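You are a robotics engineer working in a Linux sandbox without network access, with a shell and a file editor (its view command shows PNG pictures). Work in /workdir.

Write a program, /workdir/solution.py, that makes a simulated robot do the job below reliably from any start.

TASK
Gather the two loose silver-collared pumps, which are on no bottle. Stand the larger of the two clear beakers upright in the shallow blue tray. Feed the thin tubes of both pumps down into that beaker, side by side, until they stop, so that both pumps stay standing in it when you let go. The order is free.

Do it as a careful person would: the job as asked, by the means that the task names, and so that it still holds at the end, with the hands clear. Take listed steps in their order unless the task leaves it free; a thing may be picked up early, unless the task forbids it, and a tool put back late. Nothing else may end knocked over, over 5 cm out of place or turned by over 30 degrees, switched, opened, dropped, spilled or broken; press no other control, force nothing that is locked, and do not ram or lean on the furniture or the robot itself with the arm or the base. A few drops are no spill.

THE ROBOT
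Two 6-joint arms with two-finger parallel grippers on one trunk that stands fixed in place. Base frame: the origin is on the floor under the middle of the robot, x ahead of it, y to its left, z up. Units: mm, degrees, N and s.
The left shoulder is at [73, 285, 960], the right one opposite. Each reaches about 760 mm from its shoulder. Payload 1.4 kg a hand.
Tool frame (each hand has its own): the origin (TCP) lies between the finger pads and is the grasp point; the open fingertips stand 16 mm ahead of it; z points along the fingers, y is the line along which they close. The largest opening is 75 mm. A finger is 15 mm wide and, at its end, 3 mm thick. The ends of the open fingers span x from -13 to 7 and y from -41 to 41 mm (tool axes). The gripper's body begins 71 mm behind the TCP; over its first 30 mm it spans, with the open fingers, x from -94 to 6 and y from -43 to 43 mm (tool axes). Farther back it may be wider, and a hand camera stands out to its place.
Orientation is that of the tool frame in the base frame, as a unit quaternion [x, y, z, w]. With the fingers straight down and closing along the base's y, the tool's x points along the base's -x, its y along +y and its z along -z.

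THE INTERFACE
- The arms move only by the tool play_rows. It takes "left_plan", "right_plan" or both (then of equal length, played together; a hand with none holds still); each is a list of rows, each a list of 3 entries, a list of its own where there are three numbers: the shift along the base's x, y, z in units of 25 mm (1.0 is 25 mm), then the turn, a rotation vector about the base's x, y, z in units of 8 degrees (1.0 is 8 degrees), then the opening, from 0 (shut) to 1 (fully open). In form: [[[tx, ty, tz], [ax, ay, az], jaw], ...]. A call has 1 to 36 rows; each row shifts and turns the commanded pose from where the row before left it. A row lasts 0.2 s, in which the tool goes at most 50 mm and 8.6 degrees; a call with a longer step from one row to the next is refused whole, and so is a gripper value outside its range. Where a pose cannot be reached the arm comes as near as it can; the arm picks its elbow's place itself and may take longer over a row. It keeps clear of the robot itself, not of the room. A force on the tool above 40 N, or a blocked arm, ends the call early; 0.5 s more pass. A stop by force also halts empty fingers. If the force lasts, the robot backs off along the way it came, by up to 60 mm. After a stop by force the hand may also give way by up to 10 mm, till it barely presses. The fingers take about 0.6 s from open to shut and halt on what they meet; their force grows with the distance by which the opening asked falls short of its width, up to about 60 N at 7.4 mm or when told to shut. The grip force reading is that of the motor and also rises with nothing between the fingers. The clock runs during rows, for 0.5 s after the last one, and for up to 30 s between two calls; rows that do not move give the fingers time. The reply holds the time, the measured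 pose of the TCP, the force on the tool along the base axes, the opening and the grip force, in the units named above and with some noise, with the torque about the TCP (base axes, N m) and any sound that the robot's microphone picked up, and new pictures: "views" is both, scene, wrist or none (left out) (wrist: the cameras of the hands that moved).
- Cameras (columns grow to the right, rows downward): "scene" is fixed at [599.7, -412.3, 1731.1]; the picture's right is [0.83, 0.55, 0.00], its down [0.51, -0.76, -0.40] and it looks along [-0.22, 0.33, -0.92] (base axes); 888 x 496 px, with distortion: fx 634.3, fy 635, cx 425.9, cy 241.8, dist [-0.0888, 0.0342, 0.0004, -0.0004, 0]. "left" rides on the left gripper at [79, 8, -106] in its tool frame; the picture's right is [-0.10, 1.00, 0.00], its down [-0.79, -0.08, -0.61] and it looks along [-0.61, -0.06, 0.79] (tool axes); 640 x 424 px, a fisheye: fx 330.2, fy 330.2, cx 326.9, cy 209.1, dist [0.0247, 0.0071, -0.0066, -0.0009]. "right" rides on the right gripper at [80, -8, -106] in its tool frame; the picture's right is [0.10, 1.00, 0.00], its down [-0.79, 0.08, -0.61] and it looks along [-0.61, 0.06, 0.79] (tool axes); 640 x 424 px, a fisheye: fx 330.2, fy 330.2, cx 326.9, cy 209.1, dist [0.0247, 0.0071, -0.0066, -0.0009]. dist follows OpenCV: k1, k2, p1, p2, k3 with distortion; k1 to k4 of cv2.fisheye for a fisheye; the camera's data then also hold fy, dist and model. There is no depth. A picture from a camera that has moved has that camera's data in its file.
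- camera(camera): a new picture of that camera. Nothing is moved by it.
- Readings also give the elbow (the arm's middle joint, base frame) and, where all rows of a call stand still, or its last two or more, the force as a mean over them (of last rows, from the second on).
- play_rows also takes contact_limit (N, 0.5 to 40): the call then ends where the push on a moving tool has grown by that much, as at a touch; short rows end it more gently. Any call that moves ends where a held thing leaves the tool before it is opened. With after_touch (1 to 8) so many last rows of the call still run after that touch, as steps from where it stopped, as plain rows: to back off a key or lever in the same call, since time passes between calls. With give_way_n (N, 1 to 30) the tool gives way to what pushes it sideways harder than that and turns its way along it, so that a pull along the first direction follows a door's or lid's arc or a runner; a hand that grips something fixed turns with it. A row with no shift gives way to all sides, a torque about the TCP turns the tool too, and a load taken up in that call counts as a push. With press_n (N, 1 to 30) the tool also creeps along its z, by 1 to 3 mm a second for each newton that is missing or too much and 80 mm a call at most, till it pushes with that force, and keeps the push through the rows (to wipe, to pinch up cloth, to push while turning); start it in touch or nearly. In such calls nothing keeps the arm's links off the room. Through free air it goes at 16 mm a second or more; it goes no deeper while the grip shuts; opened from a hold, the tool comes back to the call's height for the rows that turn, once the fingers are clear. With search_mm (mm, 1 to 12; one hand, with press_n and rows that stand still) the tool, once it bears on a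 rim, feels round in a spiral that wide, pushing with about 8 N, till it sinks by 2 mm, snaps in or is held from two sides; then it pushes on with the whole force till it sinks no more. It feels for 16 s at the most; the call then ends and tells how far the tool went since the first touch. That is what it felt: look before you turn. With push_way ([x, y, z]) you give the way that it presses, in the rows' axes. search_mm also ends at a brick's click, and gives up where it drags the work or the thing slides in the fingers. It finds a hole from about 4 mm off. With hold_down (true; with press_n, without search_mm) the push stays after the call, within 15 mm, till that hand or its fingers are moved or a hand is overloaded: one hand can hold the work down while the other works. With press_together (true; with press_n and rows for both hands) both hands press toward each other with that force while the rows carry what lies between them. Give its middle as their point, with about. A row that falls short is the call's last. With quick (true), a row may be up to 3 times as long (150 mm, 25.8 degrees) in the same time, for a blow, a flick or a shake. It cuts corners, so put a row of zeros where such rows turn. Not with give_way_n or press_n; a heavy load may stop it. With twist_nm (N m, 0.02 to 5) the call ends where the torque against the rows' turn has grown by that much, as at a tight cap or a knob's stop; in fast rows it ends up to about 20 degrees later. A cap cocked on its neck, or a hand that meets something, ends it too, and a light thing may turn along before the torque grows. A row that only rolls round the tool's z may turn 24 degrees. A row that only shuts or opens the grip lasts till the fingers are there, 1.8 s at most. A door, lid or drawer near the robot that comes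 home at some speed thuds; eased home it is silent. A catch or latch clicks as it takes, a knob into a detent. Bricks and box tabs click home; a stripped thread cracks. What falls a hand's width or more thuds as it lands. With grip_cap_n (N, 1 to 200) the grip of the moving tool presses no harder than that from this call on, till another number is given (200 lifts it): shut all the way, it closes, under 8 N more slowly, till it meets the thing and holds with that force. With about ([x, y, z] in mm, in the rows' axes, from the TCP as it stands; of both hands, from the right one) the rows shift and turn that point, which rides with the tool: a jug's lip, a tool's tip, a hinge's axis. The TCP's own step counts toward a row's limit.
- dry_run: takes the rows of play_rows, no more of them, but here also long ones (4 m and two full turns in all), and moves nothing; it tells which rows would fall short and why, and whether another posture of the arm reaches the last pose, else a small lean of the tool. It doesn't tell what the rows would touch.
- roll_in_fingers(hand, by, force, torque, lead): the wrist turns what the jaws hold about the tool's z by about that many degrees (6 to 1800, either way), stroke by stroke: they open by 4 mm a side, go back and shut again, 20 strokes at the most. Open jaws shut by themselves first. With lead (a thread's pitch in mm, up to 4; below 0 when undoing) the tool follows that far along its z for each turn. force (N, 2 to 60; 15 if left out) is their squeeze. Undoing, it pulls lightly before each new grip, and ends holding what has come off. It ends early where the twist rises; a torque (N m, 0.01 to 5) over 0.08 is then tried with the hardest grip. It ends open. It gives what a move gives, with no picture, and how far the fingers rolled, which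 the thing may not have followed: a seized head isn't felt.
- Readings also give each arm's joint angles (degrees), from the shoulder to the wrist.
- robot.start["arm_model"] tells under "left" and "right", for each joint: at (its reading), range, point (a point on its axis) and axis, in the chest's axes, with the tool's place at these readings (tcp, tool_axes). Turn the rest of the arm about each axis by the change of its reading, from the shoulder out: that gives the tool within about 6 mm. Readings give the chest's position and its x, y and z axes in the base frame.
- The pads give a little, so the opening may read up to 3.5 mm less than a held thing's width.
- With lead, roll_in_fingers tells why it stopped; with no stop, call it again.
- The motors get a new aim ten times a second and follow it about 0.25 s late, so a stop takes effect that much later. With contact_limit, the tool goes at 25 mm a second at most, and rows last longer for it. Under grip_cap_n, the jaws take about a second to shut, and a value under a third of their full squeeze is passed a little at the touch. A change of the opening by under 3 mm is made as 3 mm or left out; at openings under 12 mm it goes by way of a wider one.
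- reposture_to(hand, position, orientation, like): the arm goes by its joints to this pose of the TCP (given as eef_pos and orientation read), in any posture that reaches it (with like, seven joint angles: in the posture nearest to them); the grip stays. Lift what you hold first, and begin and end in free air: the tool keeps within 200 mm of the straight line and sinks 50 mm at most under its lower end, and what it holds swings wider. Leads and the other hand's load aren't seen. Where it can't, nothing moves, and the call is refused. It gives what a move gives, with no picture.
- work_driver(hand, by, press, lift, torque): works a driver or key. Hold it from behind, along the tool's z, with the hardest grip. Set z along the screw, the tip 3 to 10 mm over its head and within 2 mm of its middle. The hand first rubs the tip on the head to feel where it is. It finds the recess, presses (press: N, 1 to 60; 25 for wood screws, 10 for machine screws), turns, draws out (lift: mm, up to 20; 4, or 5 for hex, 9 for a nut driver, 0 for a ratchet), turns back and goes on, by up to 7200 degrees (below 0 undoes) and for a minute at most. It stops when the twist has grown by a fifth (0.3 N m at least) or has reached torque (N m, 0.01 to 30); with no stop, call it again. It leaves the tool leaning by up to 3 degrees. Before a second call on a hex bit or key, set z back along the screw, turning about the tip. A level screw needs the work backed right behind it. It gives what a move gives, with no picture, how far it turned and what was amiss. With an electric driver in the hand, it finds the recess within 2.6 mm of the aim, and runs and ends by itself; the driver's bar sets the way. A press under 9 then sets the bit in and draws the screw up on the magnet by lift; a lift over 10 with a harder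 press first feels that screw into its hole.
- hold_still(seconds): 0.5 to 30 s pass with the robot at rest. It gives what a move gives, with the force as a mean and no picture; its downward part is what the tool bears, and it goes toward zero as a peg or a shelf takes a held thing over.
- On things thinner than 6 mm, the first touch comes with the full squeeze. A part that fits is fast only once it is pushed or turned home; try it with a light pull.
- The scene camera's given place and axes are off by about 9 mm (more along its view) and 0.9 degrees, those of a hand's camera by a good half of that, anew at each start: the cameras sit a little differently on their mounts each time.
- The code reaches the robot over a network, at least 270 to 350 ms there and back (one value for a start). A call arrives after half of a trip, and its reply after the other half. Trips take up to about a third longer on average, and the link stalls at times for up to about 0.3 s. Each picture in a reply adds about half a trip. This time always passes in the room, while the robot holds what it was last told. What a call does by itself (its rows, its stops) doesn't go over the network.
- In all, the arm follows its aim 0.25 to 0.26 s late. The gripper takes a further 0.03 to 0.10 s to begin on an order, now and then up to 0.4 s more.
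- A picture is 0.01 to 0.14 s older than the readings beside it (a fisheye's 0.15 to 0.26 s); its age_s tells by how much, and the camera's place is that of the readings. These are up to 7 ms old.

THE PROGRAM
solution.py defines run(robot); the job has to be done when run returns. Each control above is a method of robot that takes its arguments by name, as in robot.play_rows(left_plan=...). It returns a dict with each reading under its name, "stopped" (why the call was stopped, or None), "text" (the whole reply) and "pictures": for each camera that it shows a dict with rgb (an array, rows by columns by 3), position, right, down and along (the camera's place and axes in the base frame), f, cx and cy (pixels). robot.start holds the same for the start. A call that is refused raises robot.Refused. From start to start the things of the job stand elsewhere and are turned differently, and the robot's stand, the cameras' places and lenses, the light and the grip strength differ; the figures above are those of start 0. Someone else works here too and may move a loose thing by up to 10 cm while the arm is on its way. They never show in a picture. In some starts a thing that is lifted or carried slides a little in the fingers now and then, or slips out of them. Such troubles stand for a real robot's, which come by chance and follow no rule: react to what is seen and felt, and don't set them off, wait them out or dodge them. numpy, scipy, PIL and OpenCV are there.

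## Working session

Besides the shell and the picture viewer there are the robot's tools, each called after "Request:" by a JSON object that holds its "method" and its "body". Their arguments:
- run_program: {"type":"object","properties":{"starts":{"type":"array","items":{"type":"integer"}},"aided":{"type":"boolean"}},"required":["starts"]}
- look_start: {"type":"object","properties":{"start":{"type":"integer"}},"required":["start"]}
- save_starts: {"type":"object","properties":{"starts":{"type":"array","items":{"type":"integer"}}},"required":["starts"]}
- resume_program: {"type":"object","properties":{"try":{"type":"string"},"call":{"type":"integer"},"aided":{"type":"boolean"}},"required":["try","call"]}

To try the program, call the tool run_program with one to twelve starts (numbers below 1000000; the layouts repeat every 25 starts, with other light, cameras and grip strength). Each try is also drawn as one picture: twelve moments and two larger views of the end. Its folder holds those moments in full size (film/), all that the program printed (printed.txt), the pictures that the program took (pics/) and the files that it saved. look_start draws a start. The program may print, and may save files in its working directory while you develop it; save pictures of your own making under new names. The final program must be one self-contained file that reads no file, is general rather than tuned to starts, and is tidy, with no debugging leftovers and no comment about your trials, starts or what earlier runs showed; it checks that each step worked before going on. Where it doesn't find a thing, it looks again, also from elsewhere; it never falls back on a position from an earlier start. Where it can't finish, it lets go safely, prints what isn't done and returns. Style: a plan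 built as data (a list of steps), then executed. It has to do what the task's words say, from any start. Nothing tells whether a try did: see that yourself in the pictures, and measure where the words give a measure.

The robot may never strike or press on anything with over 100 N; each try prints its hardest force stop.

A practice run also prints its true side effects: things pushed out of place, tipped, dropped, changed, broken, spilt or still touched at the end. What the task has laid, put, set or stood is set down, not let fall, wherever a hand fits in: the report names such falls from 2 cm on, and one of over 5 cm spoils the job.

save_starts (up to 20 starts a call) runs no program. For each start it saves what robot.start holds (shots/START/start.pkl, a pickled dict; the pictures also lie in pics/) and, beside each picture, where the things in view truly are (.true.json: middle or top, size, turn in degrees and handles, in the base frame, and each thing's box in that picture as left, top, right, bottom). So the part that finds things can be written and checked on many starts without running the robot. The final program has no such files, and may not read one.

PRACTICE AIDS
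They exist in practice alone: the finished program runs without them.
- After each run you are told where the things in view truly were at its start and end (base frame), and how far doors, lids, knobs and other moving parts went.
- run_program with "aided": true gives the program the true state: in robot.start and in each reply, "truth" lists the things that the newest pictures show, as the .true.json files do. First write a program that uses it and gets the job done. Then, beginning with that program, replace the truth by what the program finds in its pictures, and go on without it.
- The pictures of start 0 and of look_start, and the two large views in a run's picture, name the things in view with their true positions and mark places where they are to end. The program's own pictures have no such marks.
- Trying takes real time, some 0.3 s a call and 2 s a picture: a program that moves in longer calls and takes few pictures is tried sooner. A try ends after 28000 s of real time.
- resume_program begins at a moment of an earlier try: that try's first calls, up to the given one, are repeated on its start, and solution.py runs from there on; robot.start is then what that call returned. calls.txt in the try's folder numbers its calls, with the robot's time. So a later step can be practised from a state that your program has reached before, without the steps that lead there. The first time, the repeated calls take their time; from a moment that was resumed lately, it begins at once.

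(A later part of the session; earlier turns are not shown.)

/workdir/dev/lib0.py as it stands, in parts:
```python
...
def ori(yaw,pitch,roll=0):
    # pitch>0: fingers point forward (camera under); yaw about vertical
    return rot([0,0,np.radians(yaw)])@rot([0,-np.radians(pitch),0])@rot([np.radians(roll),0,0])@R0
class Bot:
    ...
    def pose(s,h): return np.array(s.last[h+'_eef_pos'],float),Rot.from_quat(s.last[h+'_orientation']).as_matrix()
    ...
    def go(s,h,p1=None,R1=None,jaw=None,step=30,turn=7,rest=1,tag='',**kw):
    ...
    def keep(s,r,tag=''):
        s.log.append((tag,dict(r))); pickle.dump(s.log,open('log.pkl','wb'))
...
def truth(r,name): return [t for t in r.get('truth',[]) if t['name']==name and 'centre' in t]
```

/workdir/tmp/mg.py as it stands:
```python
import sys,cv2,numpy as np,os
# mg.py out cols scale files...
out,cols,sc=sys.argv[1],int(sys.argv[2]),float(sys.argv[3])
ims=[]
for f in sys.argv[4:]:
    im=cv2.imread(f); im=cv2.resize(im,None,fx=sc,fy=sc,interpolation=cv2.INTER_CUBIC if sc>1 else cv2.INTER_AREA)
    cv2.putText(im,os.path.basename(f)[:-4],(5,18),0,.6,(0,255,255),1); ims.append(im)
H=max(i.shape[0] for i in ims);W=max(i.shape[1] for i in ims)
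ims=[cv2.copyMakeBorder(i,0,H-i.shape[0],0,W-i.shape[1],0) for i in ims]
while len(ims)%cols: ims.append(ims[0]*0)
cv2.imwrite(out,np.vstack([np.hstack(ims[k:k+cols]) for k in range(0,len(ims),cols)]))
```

View /workdir/tmp/a.png

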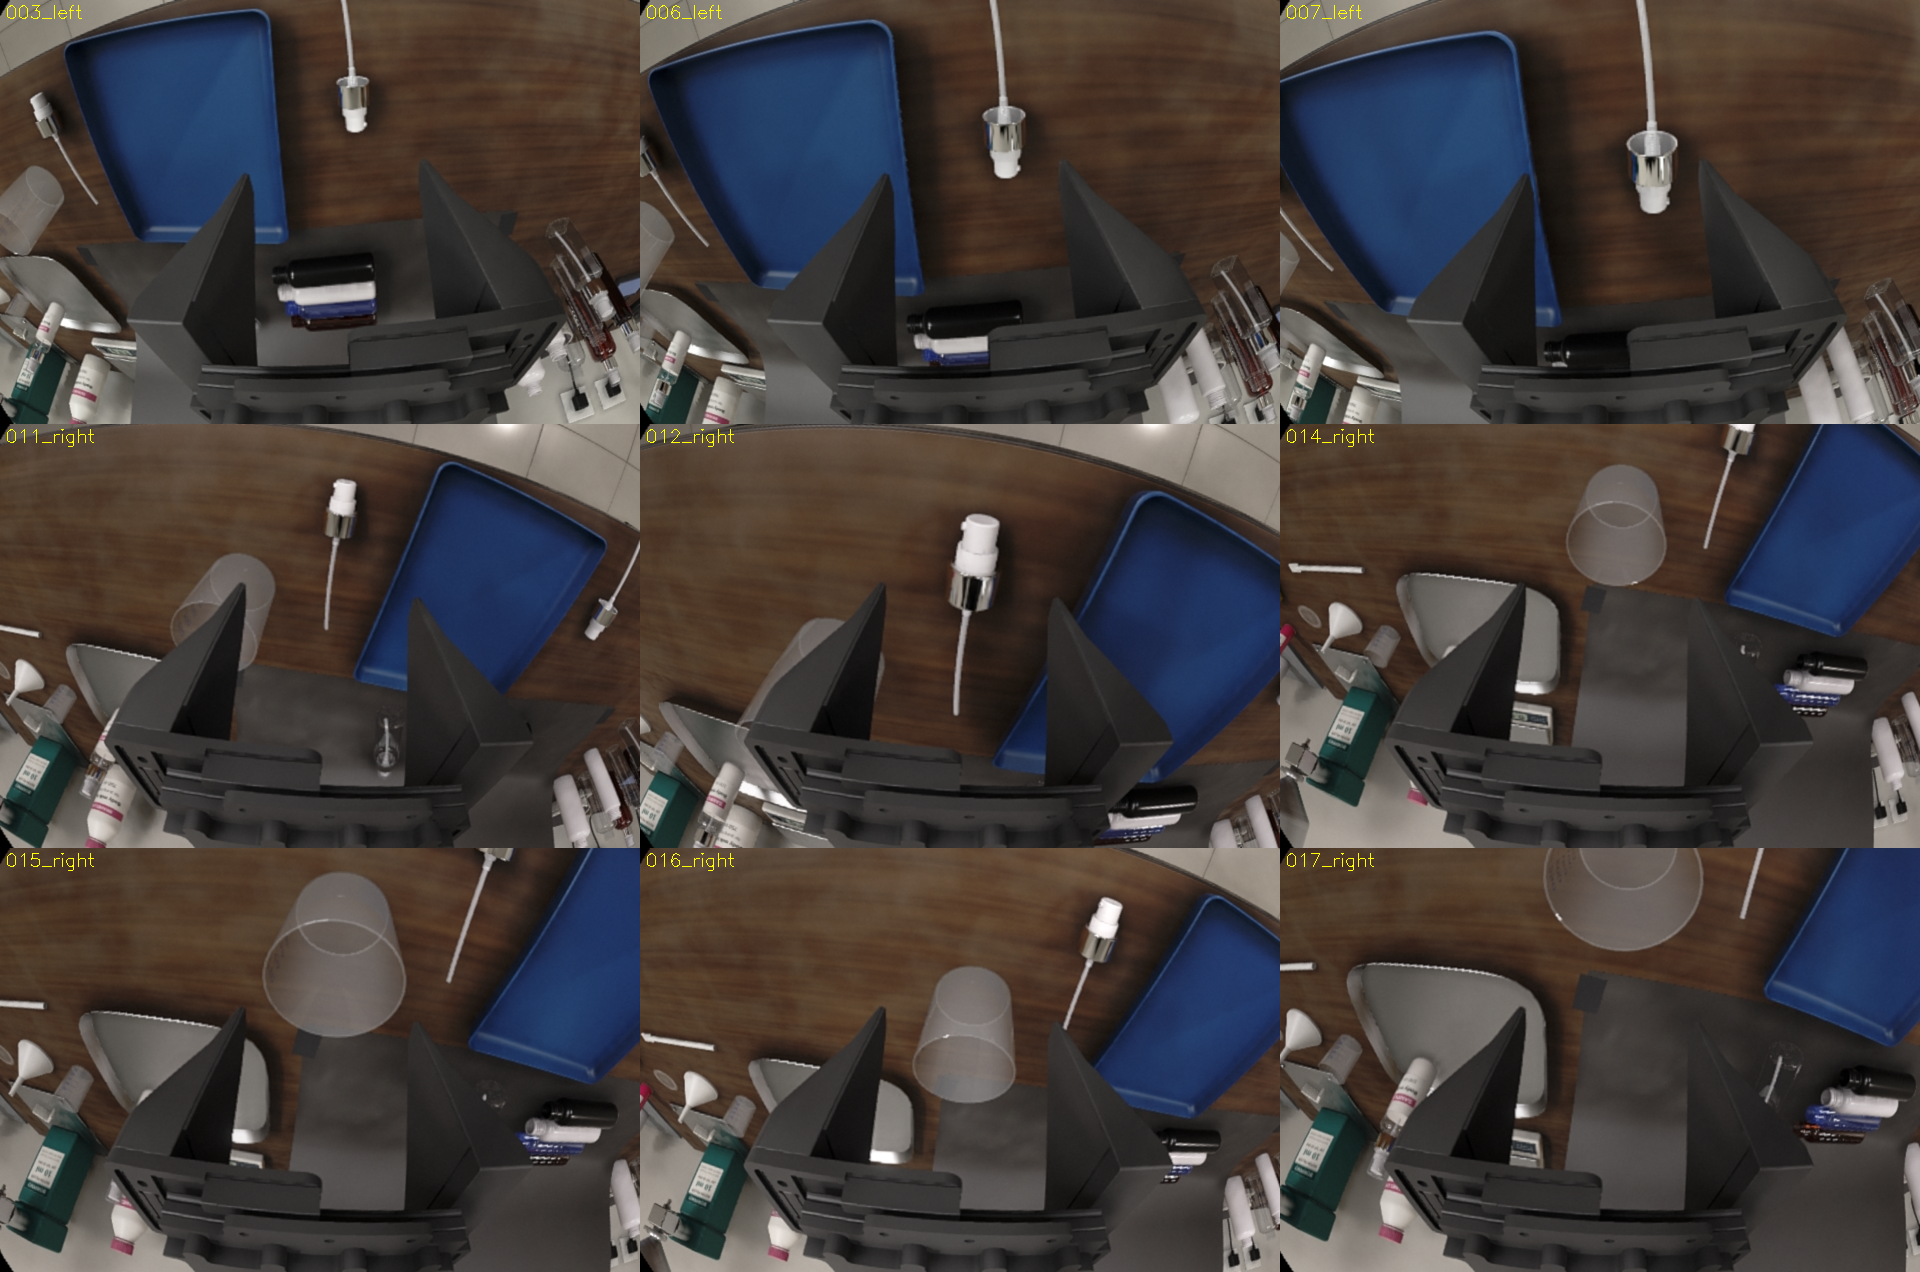

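```bash
cd /workdir; cat > tmp/cam.py <<'E'
import numpy as np,cv2,pickle
from scipy.spatial.transform import Rotation as Rot
np.set_printoptions(precision=2,suppress=True,linewidth=200)
def rot(v): return Rot.from_rotvec(v).as_matrix()
class Cam:
    def __init__(s,p):
        s.p=np.array(p['position'],float); R=np.array([p['right'],p['down'],p['along']],float).T
        u,_,v=np.linalg.svd(R); s.R=u@v
        s.f=np.array([p['f'],p.get('fy',p['f'])]); s.c=np.array([p['cx'],p['cy']]); s.k=np.array(p['dist']); s.fish=p['model']=='fisheye'; s.rgb=p['rgb']
    def moved(s,x):
        import copy; c=copy.copy(s); c.p=s.p+x[:3]; c.R=rot(np.radians(x[3:6]))@s.R; return c
    def proj(s,X):
        P=(np.asarray(X,float)-s.p)@s.R; k=s.k
        if s.fish:
            r=np.hypot(P[...,0],P[...,1])+1e-9; t=np.arctan2(r,P[...,2]); t2=t*t
            d=t*(1+t2*(k[0]+t2*(k[1]+t2*(k[2]+t2*k[3]))))
            xy=P[...,:2]*(d/r)[...,None]
        else:
            x=P[...,0]/P[...,2];y=P[...,1]/P[...,2];r2=x*x+y*y;g=1+r2*(k[0]+r2*(k[1]+r2*k[4]))
            xy=np.stack([x*g+2*k[2]*x*y+k[3]*(r2+2*x*x),y*g+k[2]*(r2+2*y*y)+2*k[3]*x*y],-1)
        return xy*s.f+s.c
    def ray(s,uv):
        xy=(np.asarray(uv,float)-s.c)/s.f; k=s.k
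        if s.fish:
            d=np.hypot(xy[...,0],xy[...,1])+1e-9; t=d.copy()
            for _ in range(8):
                t2=t*t; t=d/(1+t2*(k[0]+t2*(k[1]+t2*(k[2]+t2*k[3]))))
            v=np.concatenate([xy*(np.sin(t)/d)[...,None],np.cos(t)[...,None]],-1)
        else:
            u=cv2.undistortPoints(xy.reshape(-1,1,2),np.eye(3),k).reshape(xy.shape)
            v=np.concatenate([u,np.ones_like(u[...,:1])],-1); v/=np.linalg.norm(v,axis=-1,keepdims=True)
        return v@s.R.T
    def on(s,uv,z):
        v=s.ray(uv); return s.p+v*((z-s.p[2])/v[...,2])[...,None]
def rrect(c,yaw,a,b,r,z,n=200):
    pts=[]
    for k,(sx,sy) in enumerate([(1,1),(-1,1),(-1,-1),(1,-1)]):
        for t in np.linspace(0,np.pi/2,8): pts.append([sx*(a-r)+r*np.cos(t+k*np.pi/2),sy*(b-r)+r*np.sin(t+k*np.pi/2)])
    pts=np.array(pts+pts[:1]); L=np.r_[0,np.cumsum(np.linalg.norm(np.diff(pts,axis=0),axis=1))]; u=np.linspace(0,L[-1],n,endpoint=False)
    p=np.c_[np.interp(u,L,pts[:,0]),np.interp(u,L,pts[:,1]),np.zeros(n)]
    return p@rot([0,0,np.radians(yaw)]).T+[c[0],c[1],z]
def circ(c,r,z,n=60):
    t=np.linspace(0,2*np.pi,n,endpoint=False); return np.c_[c[0]+r*np.cos(t),c[1]+r*np.sin(t),np.full(n,z)]
def draw(im,uv,col,sc=1):
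    for p in uv:
        if np.all(np.abs(p)<5000): cv2.circle(im,(int(round((p[0]+.5)*sc-.5)),int(round((p[1]+.5)*sc-.5))),1 if sc>1.5 else 0,col,-1)
E
cat > tmp/o1.py <<'E'
import sys; sys.path.insert(0,'tmp')
from cam import *
from scipy.optimize import least_squares
log=pickle.load(open('runs/003_start0/log.pkl','rb'))
ims=[]
for tag,r in log:
    for c,p in r.get('pictures',{}).items():
        if c=='scene' : continue
        C=Cam(p); im=C.rgb[:,:,::-1].copy()
        draw(im,C.proj(rrect((481,-52),174,120,95,12,802)),(0,255,0))
        draw(im,C.proj(circ((502,-284),35,868)),(0,255,0));draw(im,C.proj(circ((502,-284),31,780)),(0,255,0))
        draw(im,C.proj(np.linspace((387,-200,793),(534,-200,793),30)),(0,0,255));draw(im,C.proj(np.linspace((483,110,793),(337,110,793),30)),(0,0,255))
        R=Rot.from_quat(r[c+'_orientation']).as_matrix(); t=np.array(r[c+'_eef_pos'])
        draw(im,C.proj(np.array([[x,y,16] for x in(-13,7) for y in (-41,-37.5,37.5,41)]+[[0,0,0]]+[[x,y,-71] for x in np.linspace(-94,6,10) for y in (-43,43)])@R.T+t),(0,255,255))
        print(c,(C.p-t)@R,(R.T@C.R).T.round(3).tolist())
        ims.append(im)
ims=ims[2:8]
cv2.imwrite('tmp/a.png',np.vstack([np.hstack(ims[k:k+3]) for k in range(0,6,3)]))
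E
python3 tmp/o1.py
```

```text
right [  80.01   -7.51 -106.53] [[0.099, 0.995, 0.002], [-0.786, 0.079, -0.613], [-0.61, 0.059, 0.79]]
left [  78.52    8.32 -105.99] [[-0.096, 0.995, 0.002], [-0.788, -0.074, -0.611], [-0.608, -0.06, 0.792]]
left [  78.84    8.87 -105.62] [[-0.098, 0.995, 0.003], [-0.787, -0.076, -0.612], [-0.609, -0.062, 0.791]]
left [  78.93    8.66 -105.89] [[-0.098, 0.995, 0.002], [-0.787, -0.076, -0.612], [-0.609, -0.061, 0.791]]
left [  78.88    8.13 -105.95] [[-0.098, 0.995, 0.001], [-0.787, -0.077, -0.612], [-0.609, -0.061, 0.791]]
right [  79.5    -7.38 -106.69] [[0.096, 0.995, 0.001], [-0.788, 0.077, -0.611], [-0.609, 0.058, 0.791]]
right [  79.93   -7.46 -106.61] [[0.097, 0.995, 0.001], [-0.787, 0.077, -0.612], [-0.609, 0.059, 0.791]]
right [  79.51   -7.48 -106.98] [[0.098, 0.995, 0.003], [-0.787, 0.079, -0.612], [-0.609, 0.058, 0.791]]
right [  79.53   -7.38 -106.66] [[0.098, 0.995, 0.002], [-0.787, 0.079, -0.612], [-0.609, 0.058, 0.791]]
right [  79.46   -7.35 -106.8 ] [[0.097, 0.995, 0.0], [-0.787, 0.077, -0.612], [-0.609, 0.059, 0.791]]
right [  79.75   -7.4  -106.52] [[0.098, 0.995, 0.003], [-0.786, 0.079, -0.613], [-0.61, 0.058, 0.79]]
```

View /workdir/tmp/a.png

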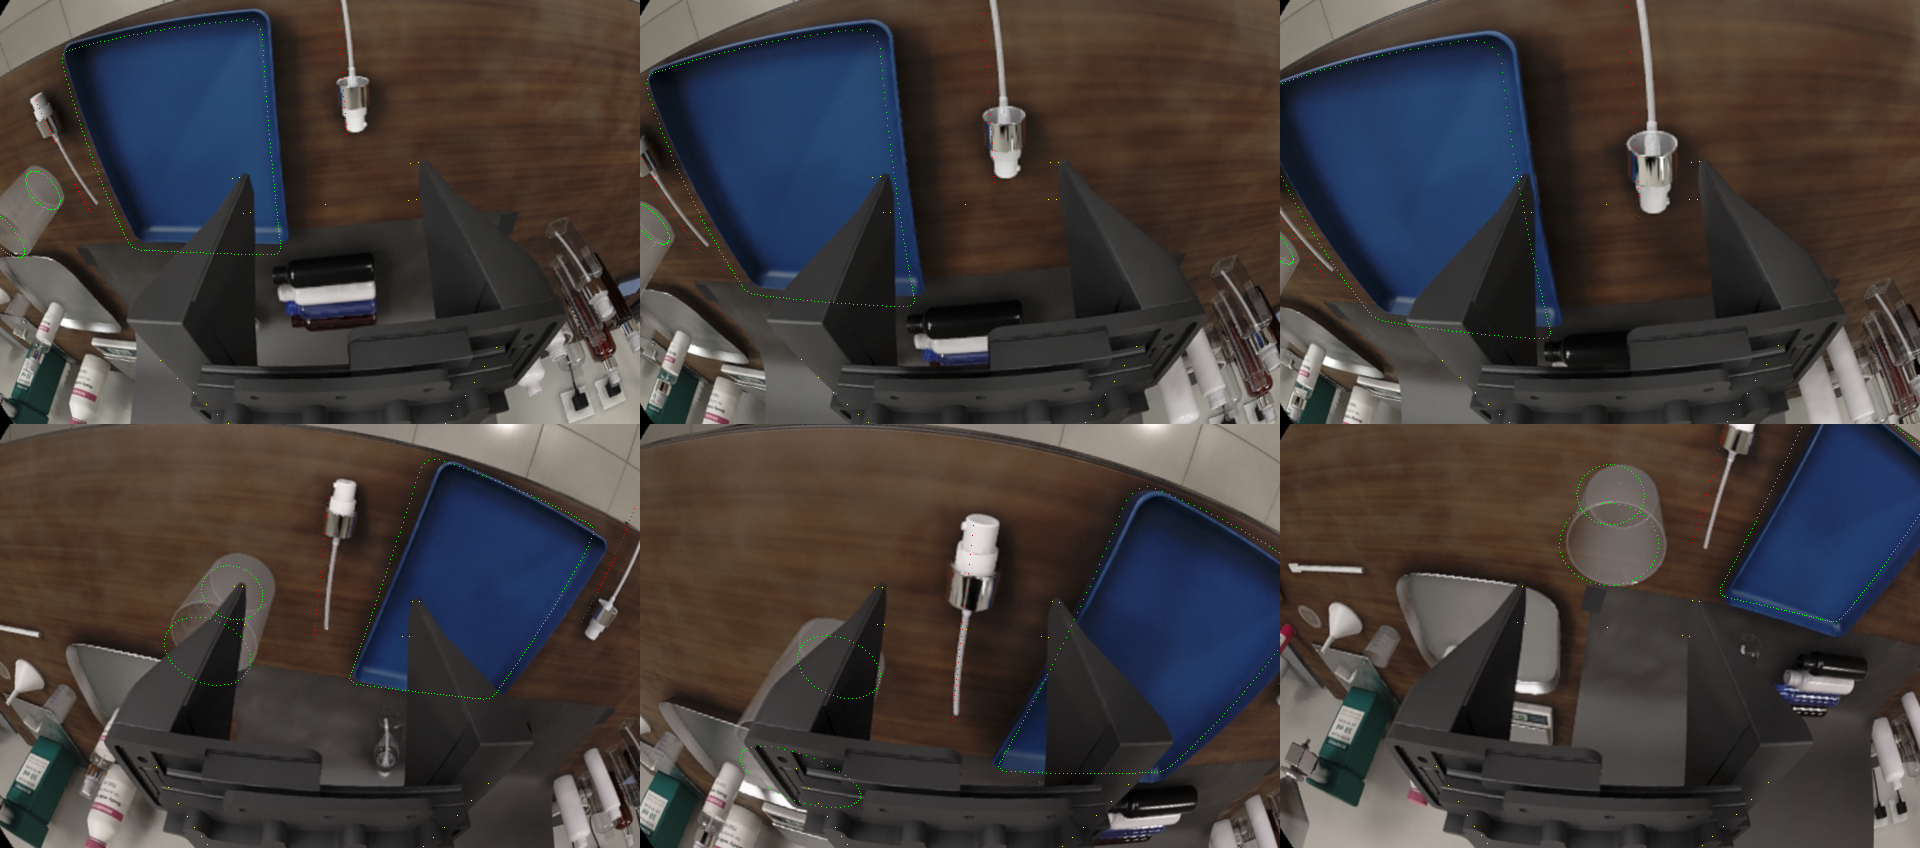

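```bash
cd /workdir; cat >> dev/lib0.py <<'E'
def show(r):
    for t in r.get('truth',[]):
        if 'centre' in t and (t['name'] in('large beaker','spare treatment pump') or 'spare pump head' in t['name']): print('    T',t['name'],t['centre'],t.get('yaw'),t.get('tilt'),t.get('foot_top_z'),t.get('axis'),t.get('now'))
def goto(b,h,p,R,n=2,**kw):
    p=np.array(p,float); views=kw.pop('views',None)
    r=b.go(h,p,R,**kw)
    for k in range(n):
        e=p-b.pose(h)[0]
        if np.linalg.norm(e)<1.5 or r['stopped']: break
        r=b.go(h,b.cmd[h][0]+e,R,tag='  fix')
    if views: r=b.go(h,views=views,rest=0,tag='  look'); show(r)
    return r
E
cat > dev/e2.py <<'E'
def run(robot):
    b=Bot(robot); b.keep(robot.start,'start')
    P=sorted([np.array(t['centre']) for t in truth(robot.start,'spare treatment pump')],key=lambda p:p[1])
    B=np.array(truth(robot.start,'large beaker')[0]['centre']); T=np.array(truth(robot.start,'pump tray')[0]['centre'])
    b.go('left',[280,300,1000],ori(0,10))
    g=B+[0,-34,40]; R=ori(0,10)
    b.go('right',g+[0,0,60],R,jaw=.5)
    goto(b,'right',g,R,step=10,views='wrist')
    r=b.go('right',jaw=0,rest=6,grip_cap_n=15,views='both',tag='shut'); show(r)
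    r=b.go('right',b.cmd['right'][0]+[0,0,50],step=10,views='both',tag='lift'); show(r)
    d=T-B; d[2]=0
    r=b.go('right',b.cmd['right'][0]+d,step=20,views='both',tag='carry'); show(r)
    goto(b,'right',g+d+[0,0,15],R,step=10)
    r=b.go('right',b.cmd['right'][0]+[0,0,-25],step=3,contact_limit=3,views='both',tag='down'); show(r)
    r=b.go('right',jaw=.4,rest=3,views='both',tag='open'); show(r)
    r=b.go('right',b.cmd['right'][0]+[0,0,80],step=10,tag='up')
    r=b.go('right',[300,-300,980],views='scene'); show(r)
    B=np.array(truth(r,'large beaker')[0]['centre'])
    g=P[1]+[48,0,4]; R=ori(0,0)
    b.go('left',g+[0,0,80],R,jaw=.65)
    goto(b,'left',g+[0,0,20],R,step=15)
    goto(b,'left',g,R,step=5,views='wrist')
    r=b.go('left',jaw=0,rest=6,grip_cap_n=20,views='both',tag='shut'); show(r)
    r=b.go('left',g+[0,0,120],step=15,views='both',tag='lift'); show(r)
    R=ori(-10,80)
    r=b.go('left',[B[0]+15,B[1]+100,1020],R,views='both',tag='turn'); show(r)
    r=goto(b,'left',[B[0]+15,B[1],1000],R,views='both')
    r=goto(b,'left',[B[0]+15,B[1],930],R,step=10,views='both')
    for k in range(6):
        r=b.go('left',b.cmd['left'][0]+[0,0,-6],step=3,views='wrist',tag='dn'); show(r)
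E
cat dev/lib0.py dev/e2.py > solution.py
```

```text
(no output)
```

Request:
{"method": "run_program", "body": {"starts": [0], "aided": true}}

```text
start 0: the program ran to its end; ended at 80 s after 38 calls; force stops 0; side effects: spare pump is still touched; picture: runs/004_start0/film.png
truly, at the start (base frame, mm): large beaker middle [502.0, -284.0, 824.0], turned 2.0 degrees; pump tray top [481.0, -52.0, 784.0], turned 174.0 degrees; spare treatment pump middle [468.0, -200.0, 793.0], turned -90.0 degrees; beaker top [502.0, -284.0, 784.0], turned 2.0 degrees; spare treatment pump middle [403.0, 110.0, 793.0], turned 90.0 degrees; pump tray middle [481.0, -52.0, 791.0], turned 174.0 degrees; second spare pump head middle [475.0, 110.0, 793.0], slid to -0.0 (shut 0.0, open 5.0); first spare pump head middle [395.0, -200.0, 793.0], slid to -0.0 (shut 0.0, open 5.0); round bottle middle [667.0, 61.0, 799.0], turned 2.0 degrees
truly, at the end (base frame, mm): large beaker middle [475.0, -51.0, 828.0], turned 22.0 degrees; pump tray top [481.0, -52.0, 784.0], turned 174.0 degrees; spare treatment pump middle [468.0, -200.0, 793.0], turned -90.0 degrees; beaker top [475.0, -51.0, 788.0], turned 22.0 degrees; spare treatment pump middle [474.0, -53.0, 855.0], turned 6.0 degrees; second spare pump head middle [489.0, -53.0, 926.0], slid to -0.0 (shut 0.0, open 5.0); pump tray middle [481.0, -52.0, 791.0], turned 174.0 degrees; first spare pump head middle [395.0, -200.0, 793.0], slid to -0.0 (shut 0.0, open 5.0); round bottle middle [708.0, -84.0, 799.0], turned 103.0 degrees; round bottle middle [667.0, 61.0, 799.0], turned 2.0 degrees; round bottle middle [705.0, 61.0, 799.0], turned 2.0 degrees; treatment pump middle [718.0, -81.0, 799.0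], turned 103.0 degrees; round bottle middle [743.0, 62.0, 799.0], turned 1.0 degrees; clear round bottle pump head middle [789.0, -65.0, 799.0], slid to -0.0 (shut 0.0, open 5.0); overcap middle [787.0, -65.0, 799.0], turned 103.0 degrees; round bottle middle [780.0, 64.0, 799.0], turned -179.0 degrees
truly, parts that move: second spare pump head slides from 0 (shut) to 5 (open) mm: -0 at the start, -0 to -0 on the way, -0 at the end; first spare pump head slides from 0 (shut) to 5 (open) mm: -0 at the start, -0 to -0 on the way, -0 at the end; clear square bottle pump head slides from 0 (shut) to 5 (open) mm: -0 at the start, -0 to -0 on the way, -0 at the end; clear lotion sample bottle pump head slides from 0 (shut) to 5 (open) mm: -0 at the start, -0 to -0 on the way, -0 at the end; clear round bottle pump head slides from 0 (shut) to 5 (open) mm: -0 at the start, -0 to -0 on the way, -0 at the end
 [474.0, -53.0, 878.0] 6.0 11 [810.0, 946.0] None None
    T second spare pump head [489.0, -53.0, 949.0] None None None [-0.2, 0.0, -0.98] -0.0
    T first spare pump head [395.0, -200.0, 793.0] None None None [1.0, 0.0, 0.0] -0.0
dn left t=74.4 cmd [487.3 -51.5 905.2] dp [3.6 0.6 5.6] dR [-0.2  0.1  0.7] F [0.0, -0.5, 1.9] w 25.9 17.8 q [ 49.6  35.5 112.1 -44.5 129.4   8.7] None
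    T large beaker [475.0, -51.0, 828.0] 22.0 0 [784.0, 872.0] None None
    T spare treatment pump [468.0, -200.0, 793.0] -90.0 90 [776.0, 810.0] None None
    T spare treatment pump [475.0, -54.0, 870.0] 6.0 12 [803.0, 938.0] None None
    T second spare pump head [489.0, -54.0, 941.0] None None None [-0.2, 0.0, -0.98] -0.0
    T first spare pump head [395.0, -200.0, 793.0] None None None [1.0, 0.0, 0.0] -0.0
dn left t=76.0 cmd [487.3 -51.5 899.2] dp [3.  0.6 7.6] dR [-0.4 -0.   0.7] F [0.6, -0.4, 1.8] w 25.9 18.4 q [ 49.6  36.1 112.5 -45.8 129.4   8.7] None
    T large beaker [475.0, -51.0, 828.0] 22.0 0 [784.0, 872.0] None None
    T spare treatment pump [468.0, -200.0, 793.0] -90.0 90 [776.0, 810.0] None None
    T spare treatment pump [475.0, -53.0, 866.0] 6.0 11 [798.0, 934.0] None None
    T second spare pump head [489.0, -53.0, 937.0] None None None [-0.2, 0.0, -0.98] -0.0
    T first spare pump head [395.0, -200.0, 793.0] None None None [1.0, 0.0, 0.0] -0.0
dn left t=77.6 cmd [487.3 -51.5 893.2] dp [3.4 0.3 7.1] dR [-0.4  0.1  0.5] F [-0.3, 0.3, 2.5] w 25.9 17.5 q [ 49.6  37.1 112.5 -46.7 129.4   8.7] None
    T large beaker [475.0, -51.0, 828.0] 22.0 0 [784.0, 872.0] None None
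    T spare treatment pump [468.0, -200.0, 793.0] -90.0 90 [776.0, 810.0] None None
    T spare treatment pump [475.0, -54.0, 860.0] 6.0 11 [792.0, 928.0] None None
    T second spare pump head [489.0, -54.0, 931.0] None None None [-0.2, 0.0, -0.98] -0.0
    T first spare pump head [395.0, -200.0, 793.0] None None None [1.0, 0.0, 0.0] -0.0
dn left t=79.3 cmd [487.3 -51.5 887.2] dp [3.2 1.  7.9] dR [-0.4 -0.   0.7] F [0.6, -0.8, 2.1] w 25.9 18.1 q [ 49.6  37.9 112.9 -47.9 129.4   8.7] None
    T large beaker [475.0, -51.0, 828.0] 22.0 0 [784.0, 872.0] None None
    T spare treatment pump [468.0, -200.0, 793.0] -90.0 90 [776.0, 810.0] None None
    T spare treatment pump [474.0, -53.0, 855.0] 6.0 11 [787.0, 923.0] None None
    T second spare pump head [489.0, -53.0, 926.0] None None None [-0.2, 0.0, -0.98] -0.0
    T first spare pump head [395.0, -200.0, 793.0] None None None [1.0, 0.0, 0.0] -0.0
```

```bash
cd /workdir; grep -v "pump head\|treatment pump \[468\|treatment pump \[403" runs/004_start0/printed.txt | cut -c1-190 | head -62; cd runs/004_start0/pics; ls *.png | tr '\n' ' '
```

```text
 left t=2.9 cmd [ 280.  300. 1000.] dp [2.8 1.8 1.8] dR [0.4 0.1 0.5] F [0.9, -1.0, 0.7] w 74.9 0.1 q [ -0.1  -9.9 107.8  72.4  90.5   0.3] None
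 right t=6.5 cmd [ 502. -318.  924.] dp [ 0.6 -2.6  2.4] dR [ 0.2 -0.6  0.5] F [-4.2, -0.7, -0.6] w 38.2 0.0 q [-2.7 40.1 61.7 67.6 89.2 -3. ] None
 right t=8.8 cmd [ 502. -318.  864.] dp [ 1.  -2.3  6.4] dR [ 0.3 -0.7  0.4] F [0.2, 0.1, 1.3] w 38.2 0.2 q [-2.6 41.1 72.7 55.6 89.2 -2.9] None
  fix right t=10.0 cmd [ 501.  -315.7  857.6] dp [ 2.  -2.2  6.8] dR [ 0.3 -0.7  0.4] F [-0.5, -0.3, 1.7] w 38.2 0.0 q [-2.4 41.4 73.6 54.4 89.2 -2.6] None
  look right t=11.1 cmd [ 501.  -315.7  857.6] dp [ 1.9 -2.2  6.7] dR [ 0.3 -0.6  0.4] F [-0.7, -0.9, 1.3] w 38.2 0.1 q [-2.4 41.4 73.6 54.4 89.2 -2.6] None
    T large beaker [502.0, -284.0, 824.0] 2.0 0 [780.0, 868.0] None None
shut right t=15.7 cmd [ 501.  -315.7  857.6] dp [ 1.2 -1.4  4.1] dR [ 0.2 -0.6  0.1] F [0.7, 0.6, 0.5] w 5.0 18.3 q [-2.2 41.4 74.2 53.7 89.3 -2.3] None
    T large beaker [506.0, -283.0, 824.0] -4.0 0 [780.0, 869.0] None None
lift right t=18.1 cmd [ 501.  -315.7  907.6] dp [-2.5 -1.  -8. ] dR [0.3 0.9 0.3] F [-0.3, -0.7, -1.0] w 5.0 18.5 q [-2.2 40.9 66.4 63.6 89.4 -2.3] None
    T large beaker [501.0, -283.0, 862.0] -4.0 2 [816.0, 907.0] None None
carry right t=21.8 cmd [480.  -83.7 907.6] dp [-0.9 -0.7  3.6] dR [ 0.4 -0.3  0.5] F [-6.8, -4.4, -1.8] w 5.0 17.6 q [26.4 49.  49.7 71.8 94.2 25.6] None
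    T large beaker [482.0, -53.0, 873.0] -1.0 3 [827.0, 918.0] None None
 right t=23.8 cmd [481. -86. 879.] dp [-1.8 -0.1  0.9] dR [0.2 0.1 0.2] F [1.4, 0.7, -0.9] w 5.0 17.8 q [26.2 49.2 56.4 65.4 94.2 25.6] None
  fix right t=25.1 cmd [482.8 -85.9 878.1] dp [-3.6 -0.2  1.7] dR [0.2 0.1 0.2] F [-5.7, -1.9, -1.3] w 5.0 16.8 q [26.2 49.2 56.4 65.4 94.2 25.6] None
  fix right t=26.3 cmd [484.6 -85.8 877.3] dp [-2.6  0.8  3.7] dR [ 0.4 -0.3  0.3] F [-7.2, -3.4, -1.6] w 5.0 17.1 q [26.2 49.5 55.6 65.5 94.2 25.6] None
down right t=27.6 cmd [484.6 -85.8 852.3] dp [-3.2  0.5 30.4] dR [ 0.4 -0.2  0.3] F [-5.8, -1.5, -2.1] w 5.0 17.3 q [26.2 49.5 55.2 65.9 94.1 25.6] stopped in row 2 (right hand): the force o
clock: 27.6
left_eef_pos: [282.4, 301.9, 1001.6]
left_orientation: [-0.004, 0.996, 0.005, 0.085]
left_ft_force: [-0.1, 0.0, -0.3]
left_wrist_torque: [-0.02, 0.0, -0.02]
left_grip_width: 74.9
left_grip_force: 0.0
left_joint angles: [-0.1, -10.0, 0.0, 107.8, 72.4, 90.5, 0.3]
left_elbow: [34.0, 299.9, 1220.0]
right_eef_pos: [481.4, -85.3, 882.7]
right_orientation: [-0.002, 0.996, 0.004, 0.089]
right_ft_force: [-5.8, -1.5, -2.1]
right_wrist_torque: [0.0, -0.02, 0.0]
right_grip_width: 5.0
right_grip_force: 17.3
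right_joint angles: [26.2, 49.5, 0.0, 55.2, 65.9, 94.1, 25.6]
right_elbow: [258.0, -203.
    T large beaker [483.0, -52.0, 844.0] -1.0 3 [798.0, 890.0] None None
open right t=29.8 cmd [481.4 -85.3 882.7] dp [ 0.3 -0.4  0.1] dR [ 0.   0.  -0.1] F [-5.1, -2.5, -0.4] w 29.9 0.1 q [26.1 49.5 55.2 65.9 94.1 25.6] None
    T large beaker [475.0, -51.0, 828.0] 22.0 0 [784.0, 872.0] None None
up right t=32.6 cmd [481.4 -85.3 962.7] dp [10.4  3.9 -5.8] dR [ 0.9 -2.3 -0. ] F [5.2, 2.2, 1.0] w 29.9 0.0 q [26.1 55.8 26.3 85.9 94.2 25.5] None
 right t=35.6 cmd [ 300. -300.  980.] dp [ 5.  -3.4 -8. ] dR [-0.9 -0.2 -0.3] F [4.1, 0.8, 1.5] w 29.9 0.0 q [ -0.6  -5.9 111.   64.5  90.2  -0.6] None
    T large beaker [475.0, -51.0, 828.0] 22.0 0 [784.0, 872.0] None None
 left t=38.9 cmd [451. 110. 877.] dp [4.8 5.7 4. ] dR [0.7 0.  0.3] F [-6.4, 3.2, -1.2] w 49.0 0.1 q [22.9 51.2 53.5 75.6 90.7 23.3] None
 left t=40.7 cmd [451. 110. 817.] dp [5.  3.4 8. ] dR [ 0.5 -0.5  0.3] F [3.2, -1.1, 1.3] w 49.0 0.0 q [23.2 52.8 63.3 63.6 90.7 23.5] None
  fix left t=41.9 cmd [446.  106.6 809. ] dp [3.2 3.8 5.4] dR [ 0.7 -0.1  0.3] F [-0.3, -0.4, 0.7] w 49.0 0.1 q [23.8 52.7 66.1 61.4 90.7 24.2] None
  fix left t=43.2 cmd [447.8 106.2 811.6] dp [2.1 3.3 4.7] dR [0.7 0.  0.3] F [-4.4, 2.6, 0.3] w 49.0 0.1 q [23.9 52.9 65.3 62.1 90.7 24.2] None
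 left t=45.0 cmd [451. 110. 797.] dp [3.3 0.  7.5] dR [ 0.6 -0.3  0.5] F [-1.7, 0.6, 1.2] w 49.0 0.0 q [23.6 54.4 65.1 60.4 90.7 24.1] None
  fix left t=46.3 cmd [447.7 110.  789.5] dp [4.6 0.5 7.7] dR [ 0.6 -0.3  0.3] F [1.7, -0.3, 1.9] w 49.0 0.1 q [23.7 54.4 67.  58.6 90.7 24.1] None
  look left t=47.3 cmd [447.7 110.  789.5] dp [4.6 0.5 7.7] dR [ 0.5 -0.3  0.3] F [1.7, -1.6, 2.6] w 49.0 0.0 q [23.7 54.4 67.  58.6 90.6 24.1] None
    T large beaker [475.0, -51.0, 828.0] 22.0 0 [784.0, 872.0] None None
shut left t=51.5 cmd [447.7 110.  789.5] dp [4.5 0.1 7.5] dR [ 0.3 -0.3  0.5] F [3.2, -2.1, 2.1] w 25.9 17.9 q [23.7 54.4 67.  58.4 90.5 24.1] None
    T large beaker [475.0, -51.0, 828.0] 22.0 0 [784.0, 872.0] None None
lift left t=54.7 cmd [451. 110. 917.] dp [ 1.2  1.9 -4.9] dR [1.  1.  0.5] F [-0.5, -0.6, -0.4] w 25.9 18.4 q [23.5 52.9 43.6 84.9 90.5 24. ] None
    T large beaker [475.0, -51.0, 828.0] 22.0 0 [784.0, 872.0] None None
    T spare treatment pump [402.0, 106.0, 909.0] 96.0 91 [890.0, 927.0] None None
turn left t=58.5 cmd [ 490.   49. 1020.] dp [3.7 0.4 1. ] dR [-0.5  0.9  0.7] F [2.3, -1.4, -0.1] w 25.9 18.4 q [ 38.7   8.8 120.8 -27.2 118.6   6.7] None
    T large beaker [475.0, -51.0, 828.0] 22.0 0 [784.0, 872.0] None None
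    T spare treatment pump [478.0, 47.0, 982.0] 7.0 12 [914.0, 1049.0] None None
 left t=60.7 cmd [ 490.  -51. 1000.] dp [0.4 3.1 3.8] dR [-0.3  0.1  0.4] F [-2.4, 3.9, -0.1] w 25.9 17.8 q [ 49.3  23.4 106.1 -26.5 129.    8.6] None
  fix left t=62.0 cmd [489.6 -54.1 996.2] dp [0.  3.5 3.2] dR [0.  0.4 0.4] F [-0.4, 0.4, 0.8] w 25.9 18.0 q [ 49.6  24.1 105.8 -26.5 129.3   8.7] None
  look left t=63.0 cmd [489.6 -54.1 996.2] dp [0.  3.5 3.2] dR [0.  0.4 0.6] F [-2.1, 3.2, -0.5] w 25.9 18.2 q [ 49.6  24.1 105.8 -26.5 129.3   8.7] None
    T large beaker [475.0, -51.0, 828.0] 22.0 0 [784.0, 872.0] None None
    T spare treatment pump [474.0, -52.0, 959.0] 6.0 12 [891.0, 1026.0] None None
 left t=65.8 cmd [490. -51. 930.] dp [1.4 1.2 8.2] dR [-0.4  0.1  0.7] F [-0.1, -0.2, 1.9] w 25.9 18.2 q [ 49.4  31.5 111.1 -39.8 129.3   8.7] None
  fix left t=67.1 cmd [488.6 -52.2 921.8] dp [2.7 0.5 6.8] dR [-0.3  0.1  0.5] F [0.4, 0.0, 2.4] w 25.9 18.3 q [ 49.6  33.  111.2 -41.1 129.4   8.7] None
000_left.png 000_right.png 000_scene.png 006_right.png 007_right.png 007_scene.png 008_right.png 008_scene.png 009_right.png 009_scene.png 013_right.png 013_scene.png 014_right.png 014_scene.png 016_scene.png 025_left.png 026_left.png 026_scene.png 027_left.png 027_scene.png 028_left.png 028_scene.png 031_left.png 031_scene.png 036_left.png 036_scene.png 037_left.png 038_left.png 039_left.png 041_left.png 042_left.png 043_left.png 
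```

View /workdir/runs/004_start0/film.png

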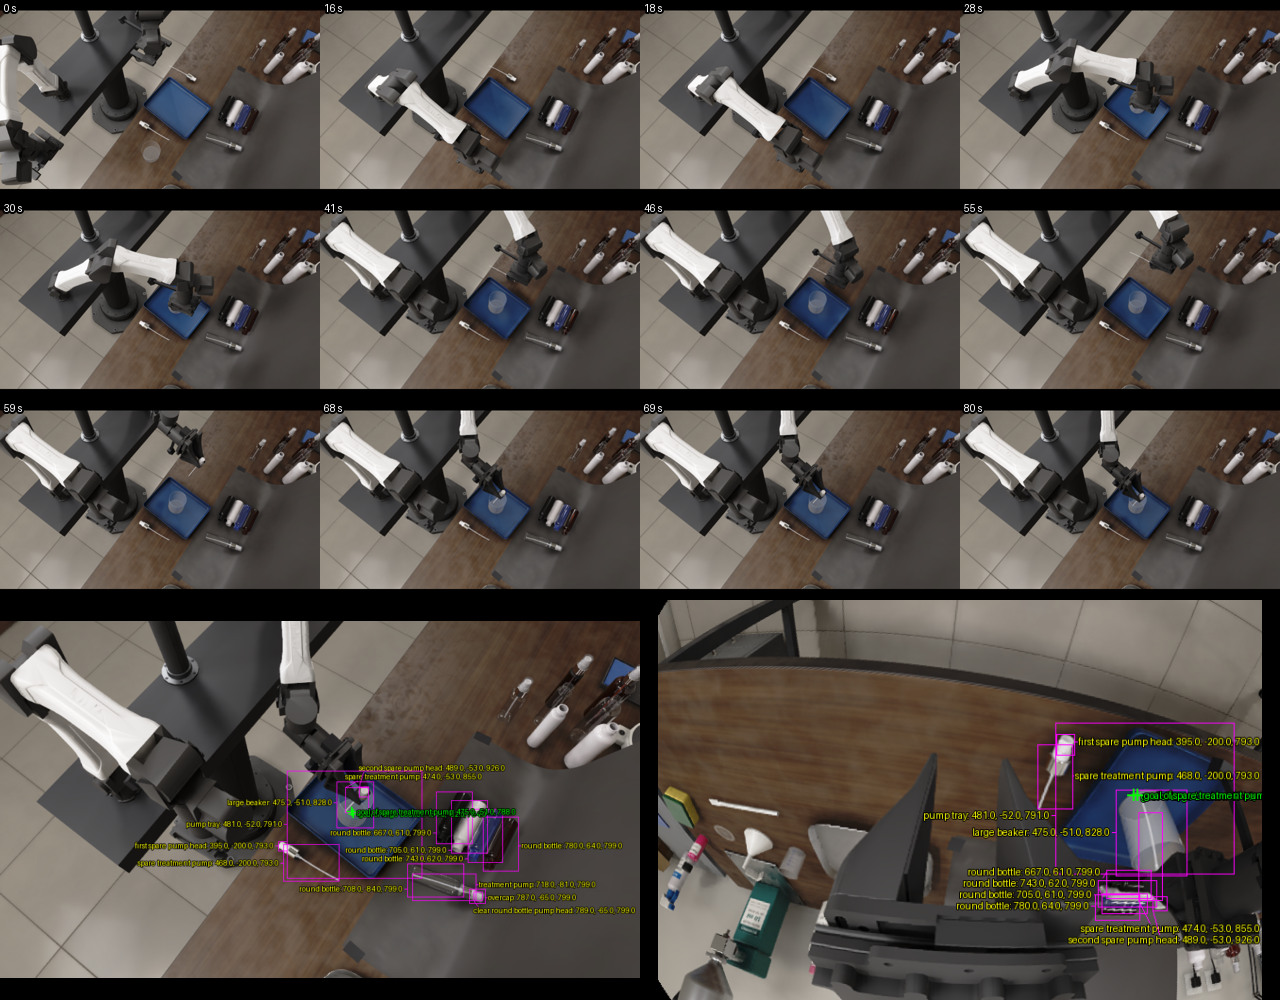

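```bash
cd /workdir; tail -3 runs/004_start0/calls.txt; cd runs/004_start0/pics; python3 /workdir/tmp/mg.py /workdir/tmp/a.png 3 .9 006_right.png 008_right.png 013_right.png 025_left.png 027_left.png 031_left.png 036_left.png 043_left.png; cd /workdir; cat > dev/e3.py <<'E'
def run(robot):
    b=Bot(robot)
    r=b.go('left',jaw=.6,rest=5,views='both',tag='open'); show(r)
    r=b.go('left',rest=10,views='scene',tag='wait'); show(r)
    r=b.go('left',b.cmd['left'][0]+b.cmd['left'][1]@[0,0,-60],step=10,views='both',tag='back'); show(r)
    r=b.go('left',rest=20,views='scene',tag='wait'); show(r)
E
cat dev/lib0.py dev/e3.py > solution.py
```

```text
36 76.0 s play_rows
37 77.6 s play_rows
38 79.3 s play_rows
```

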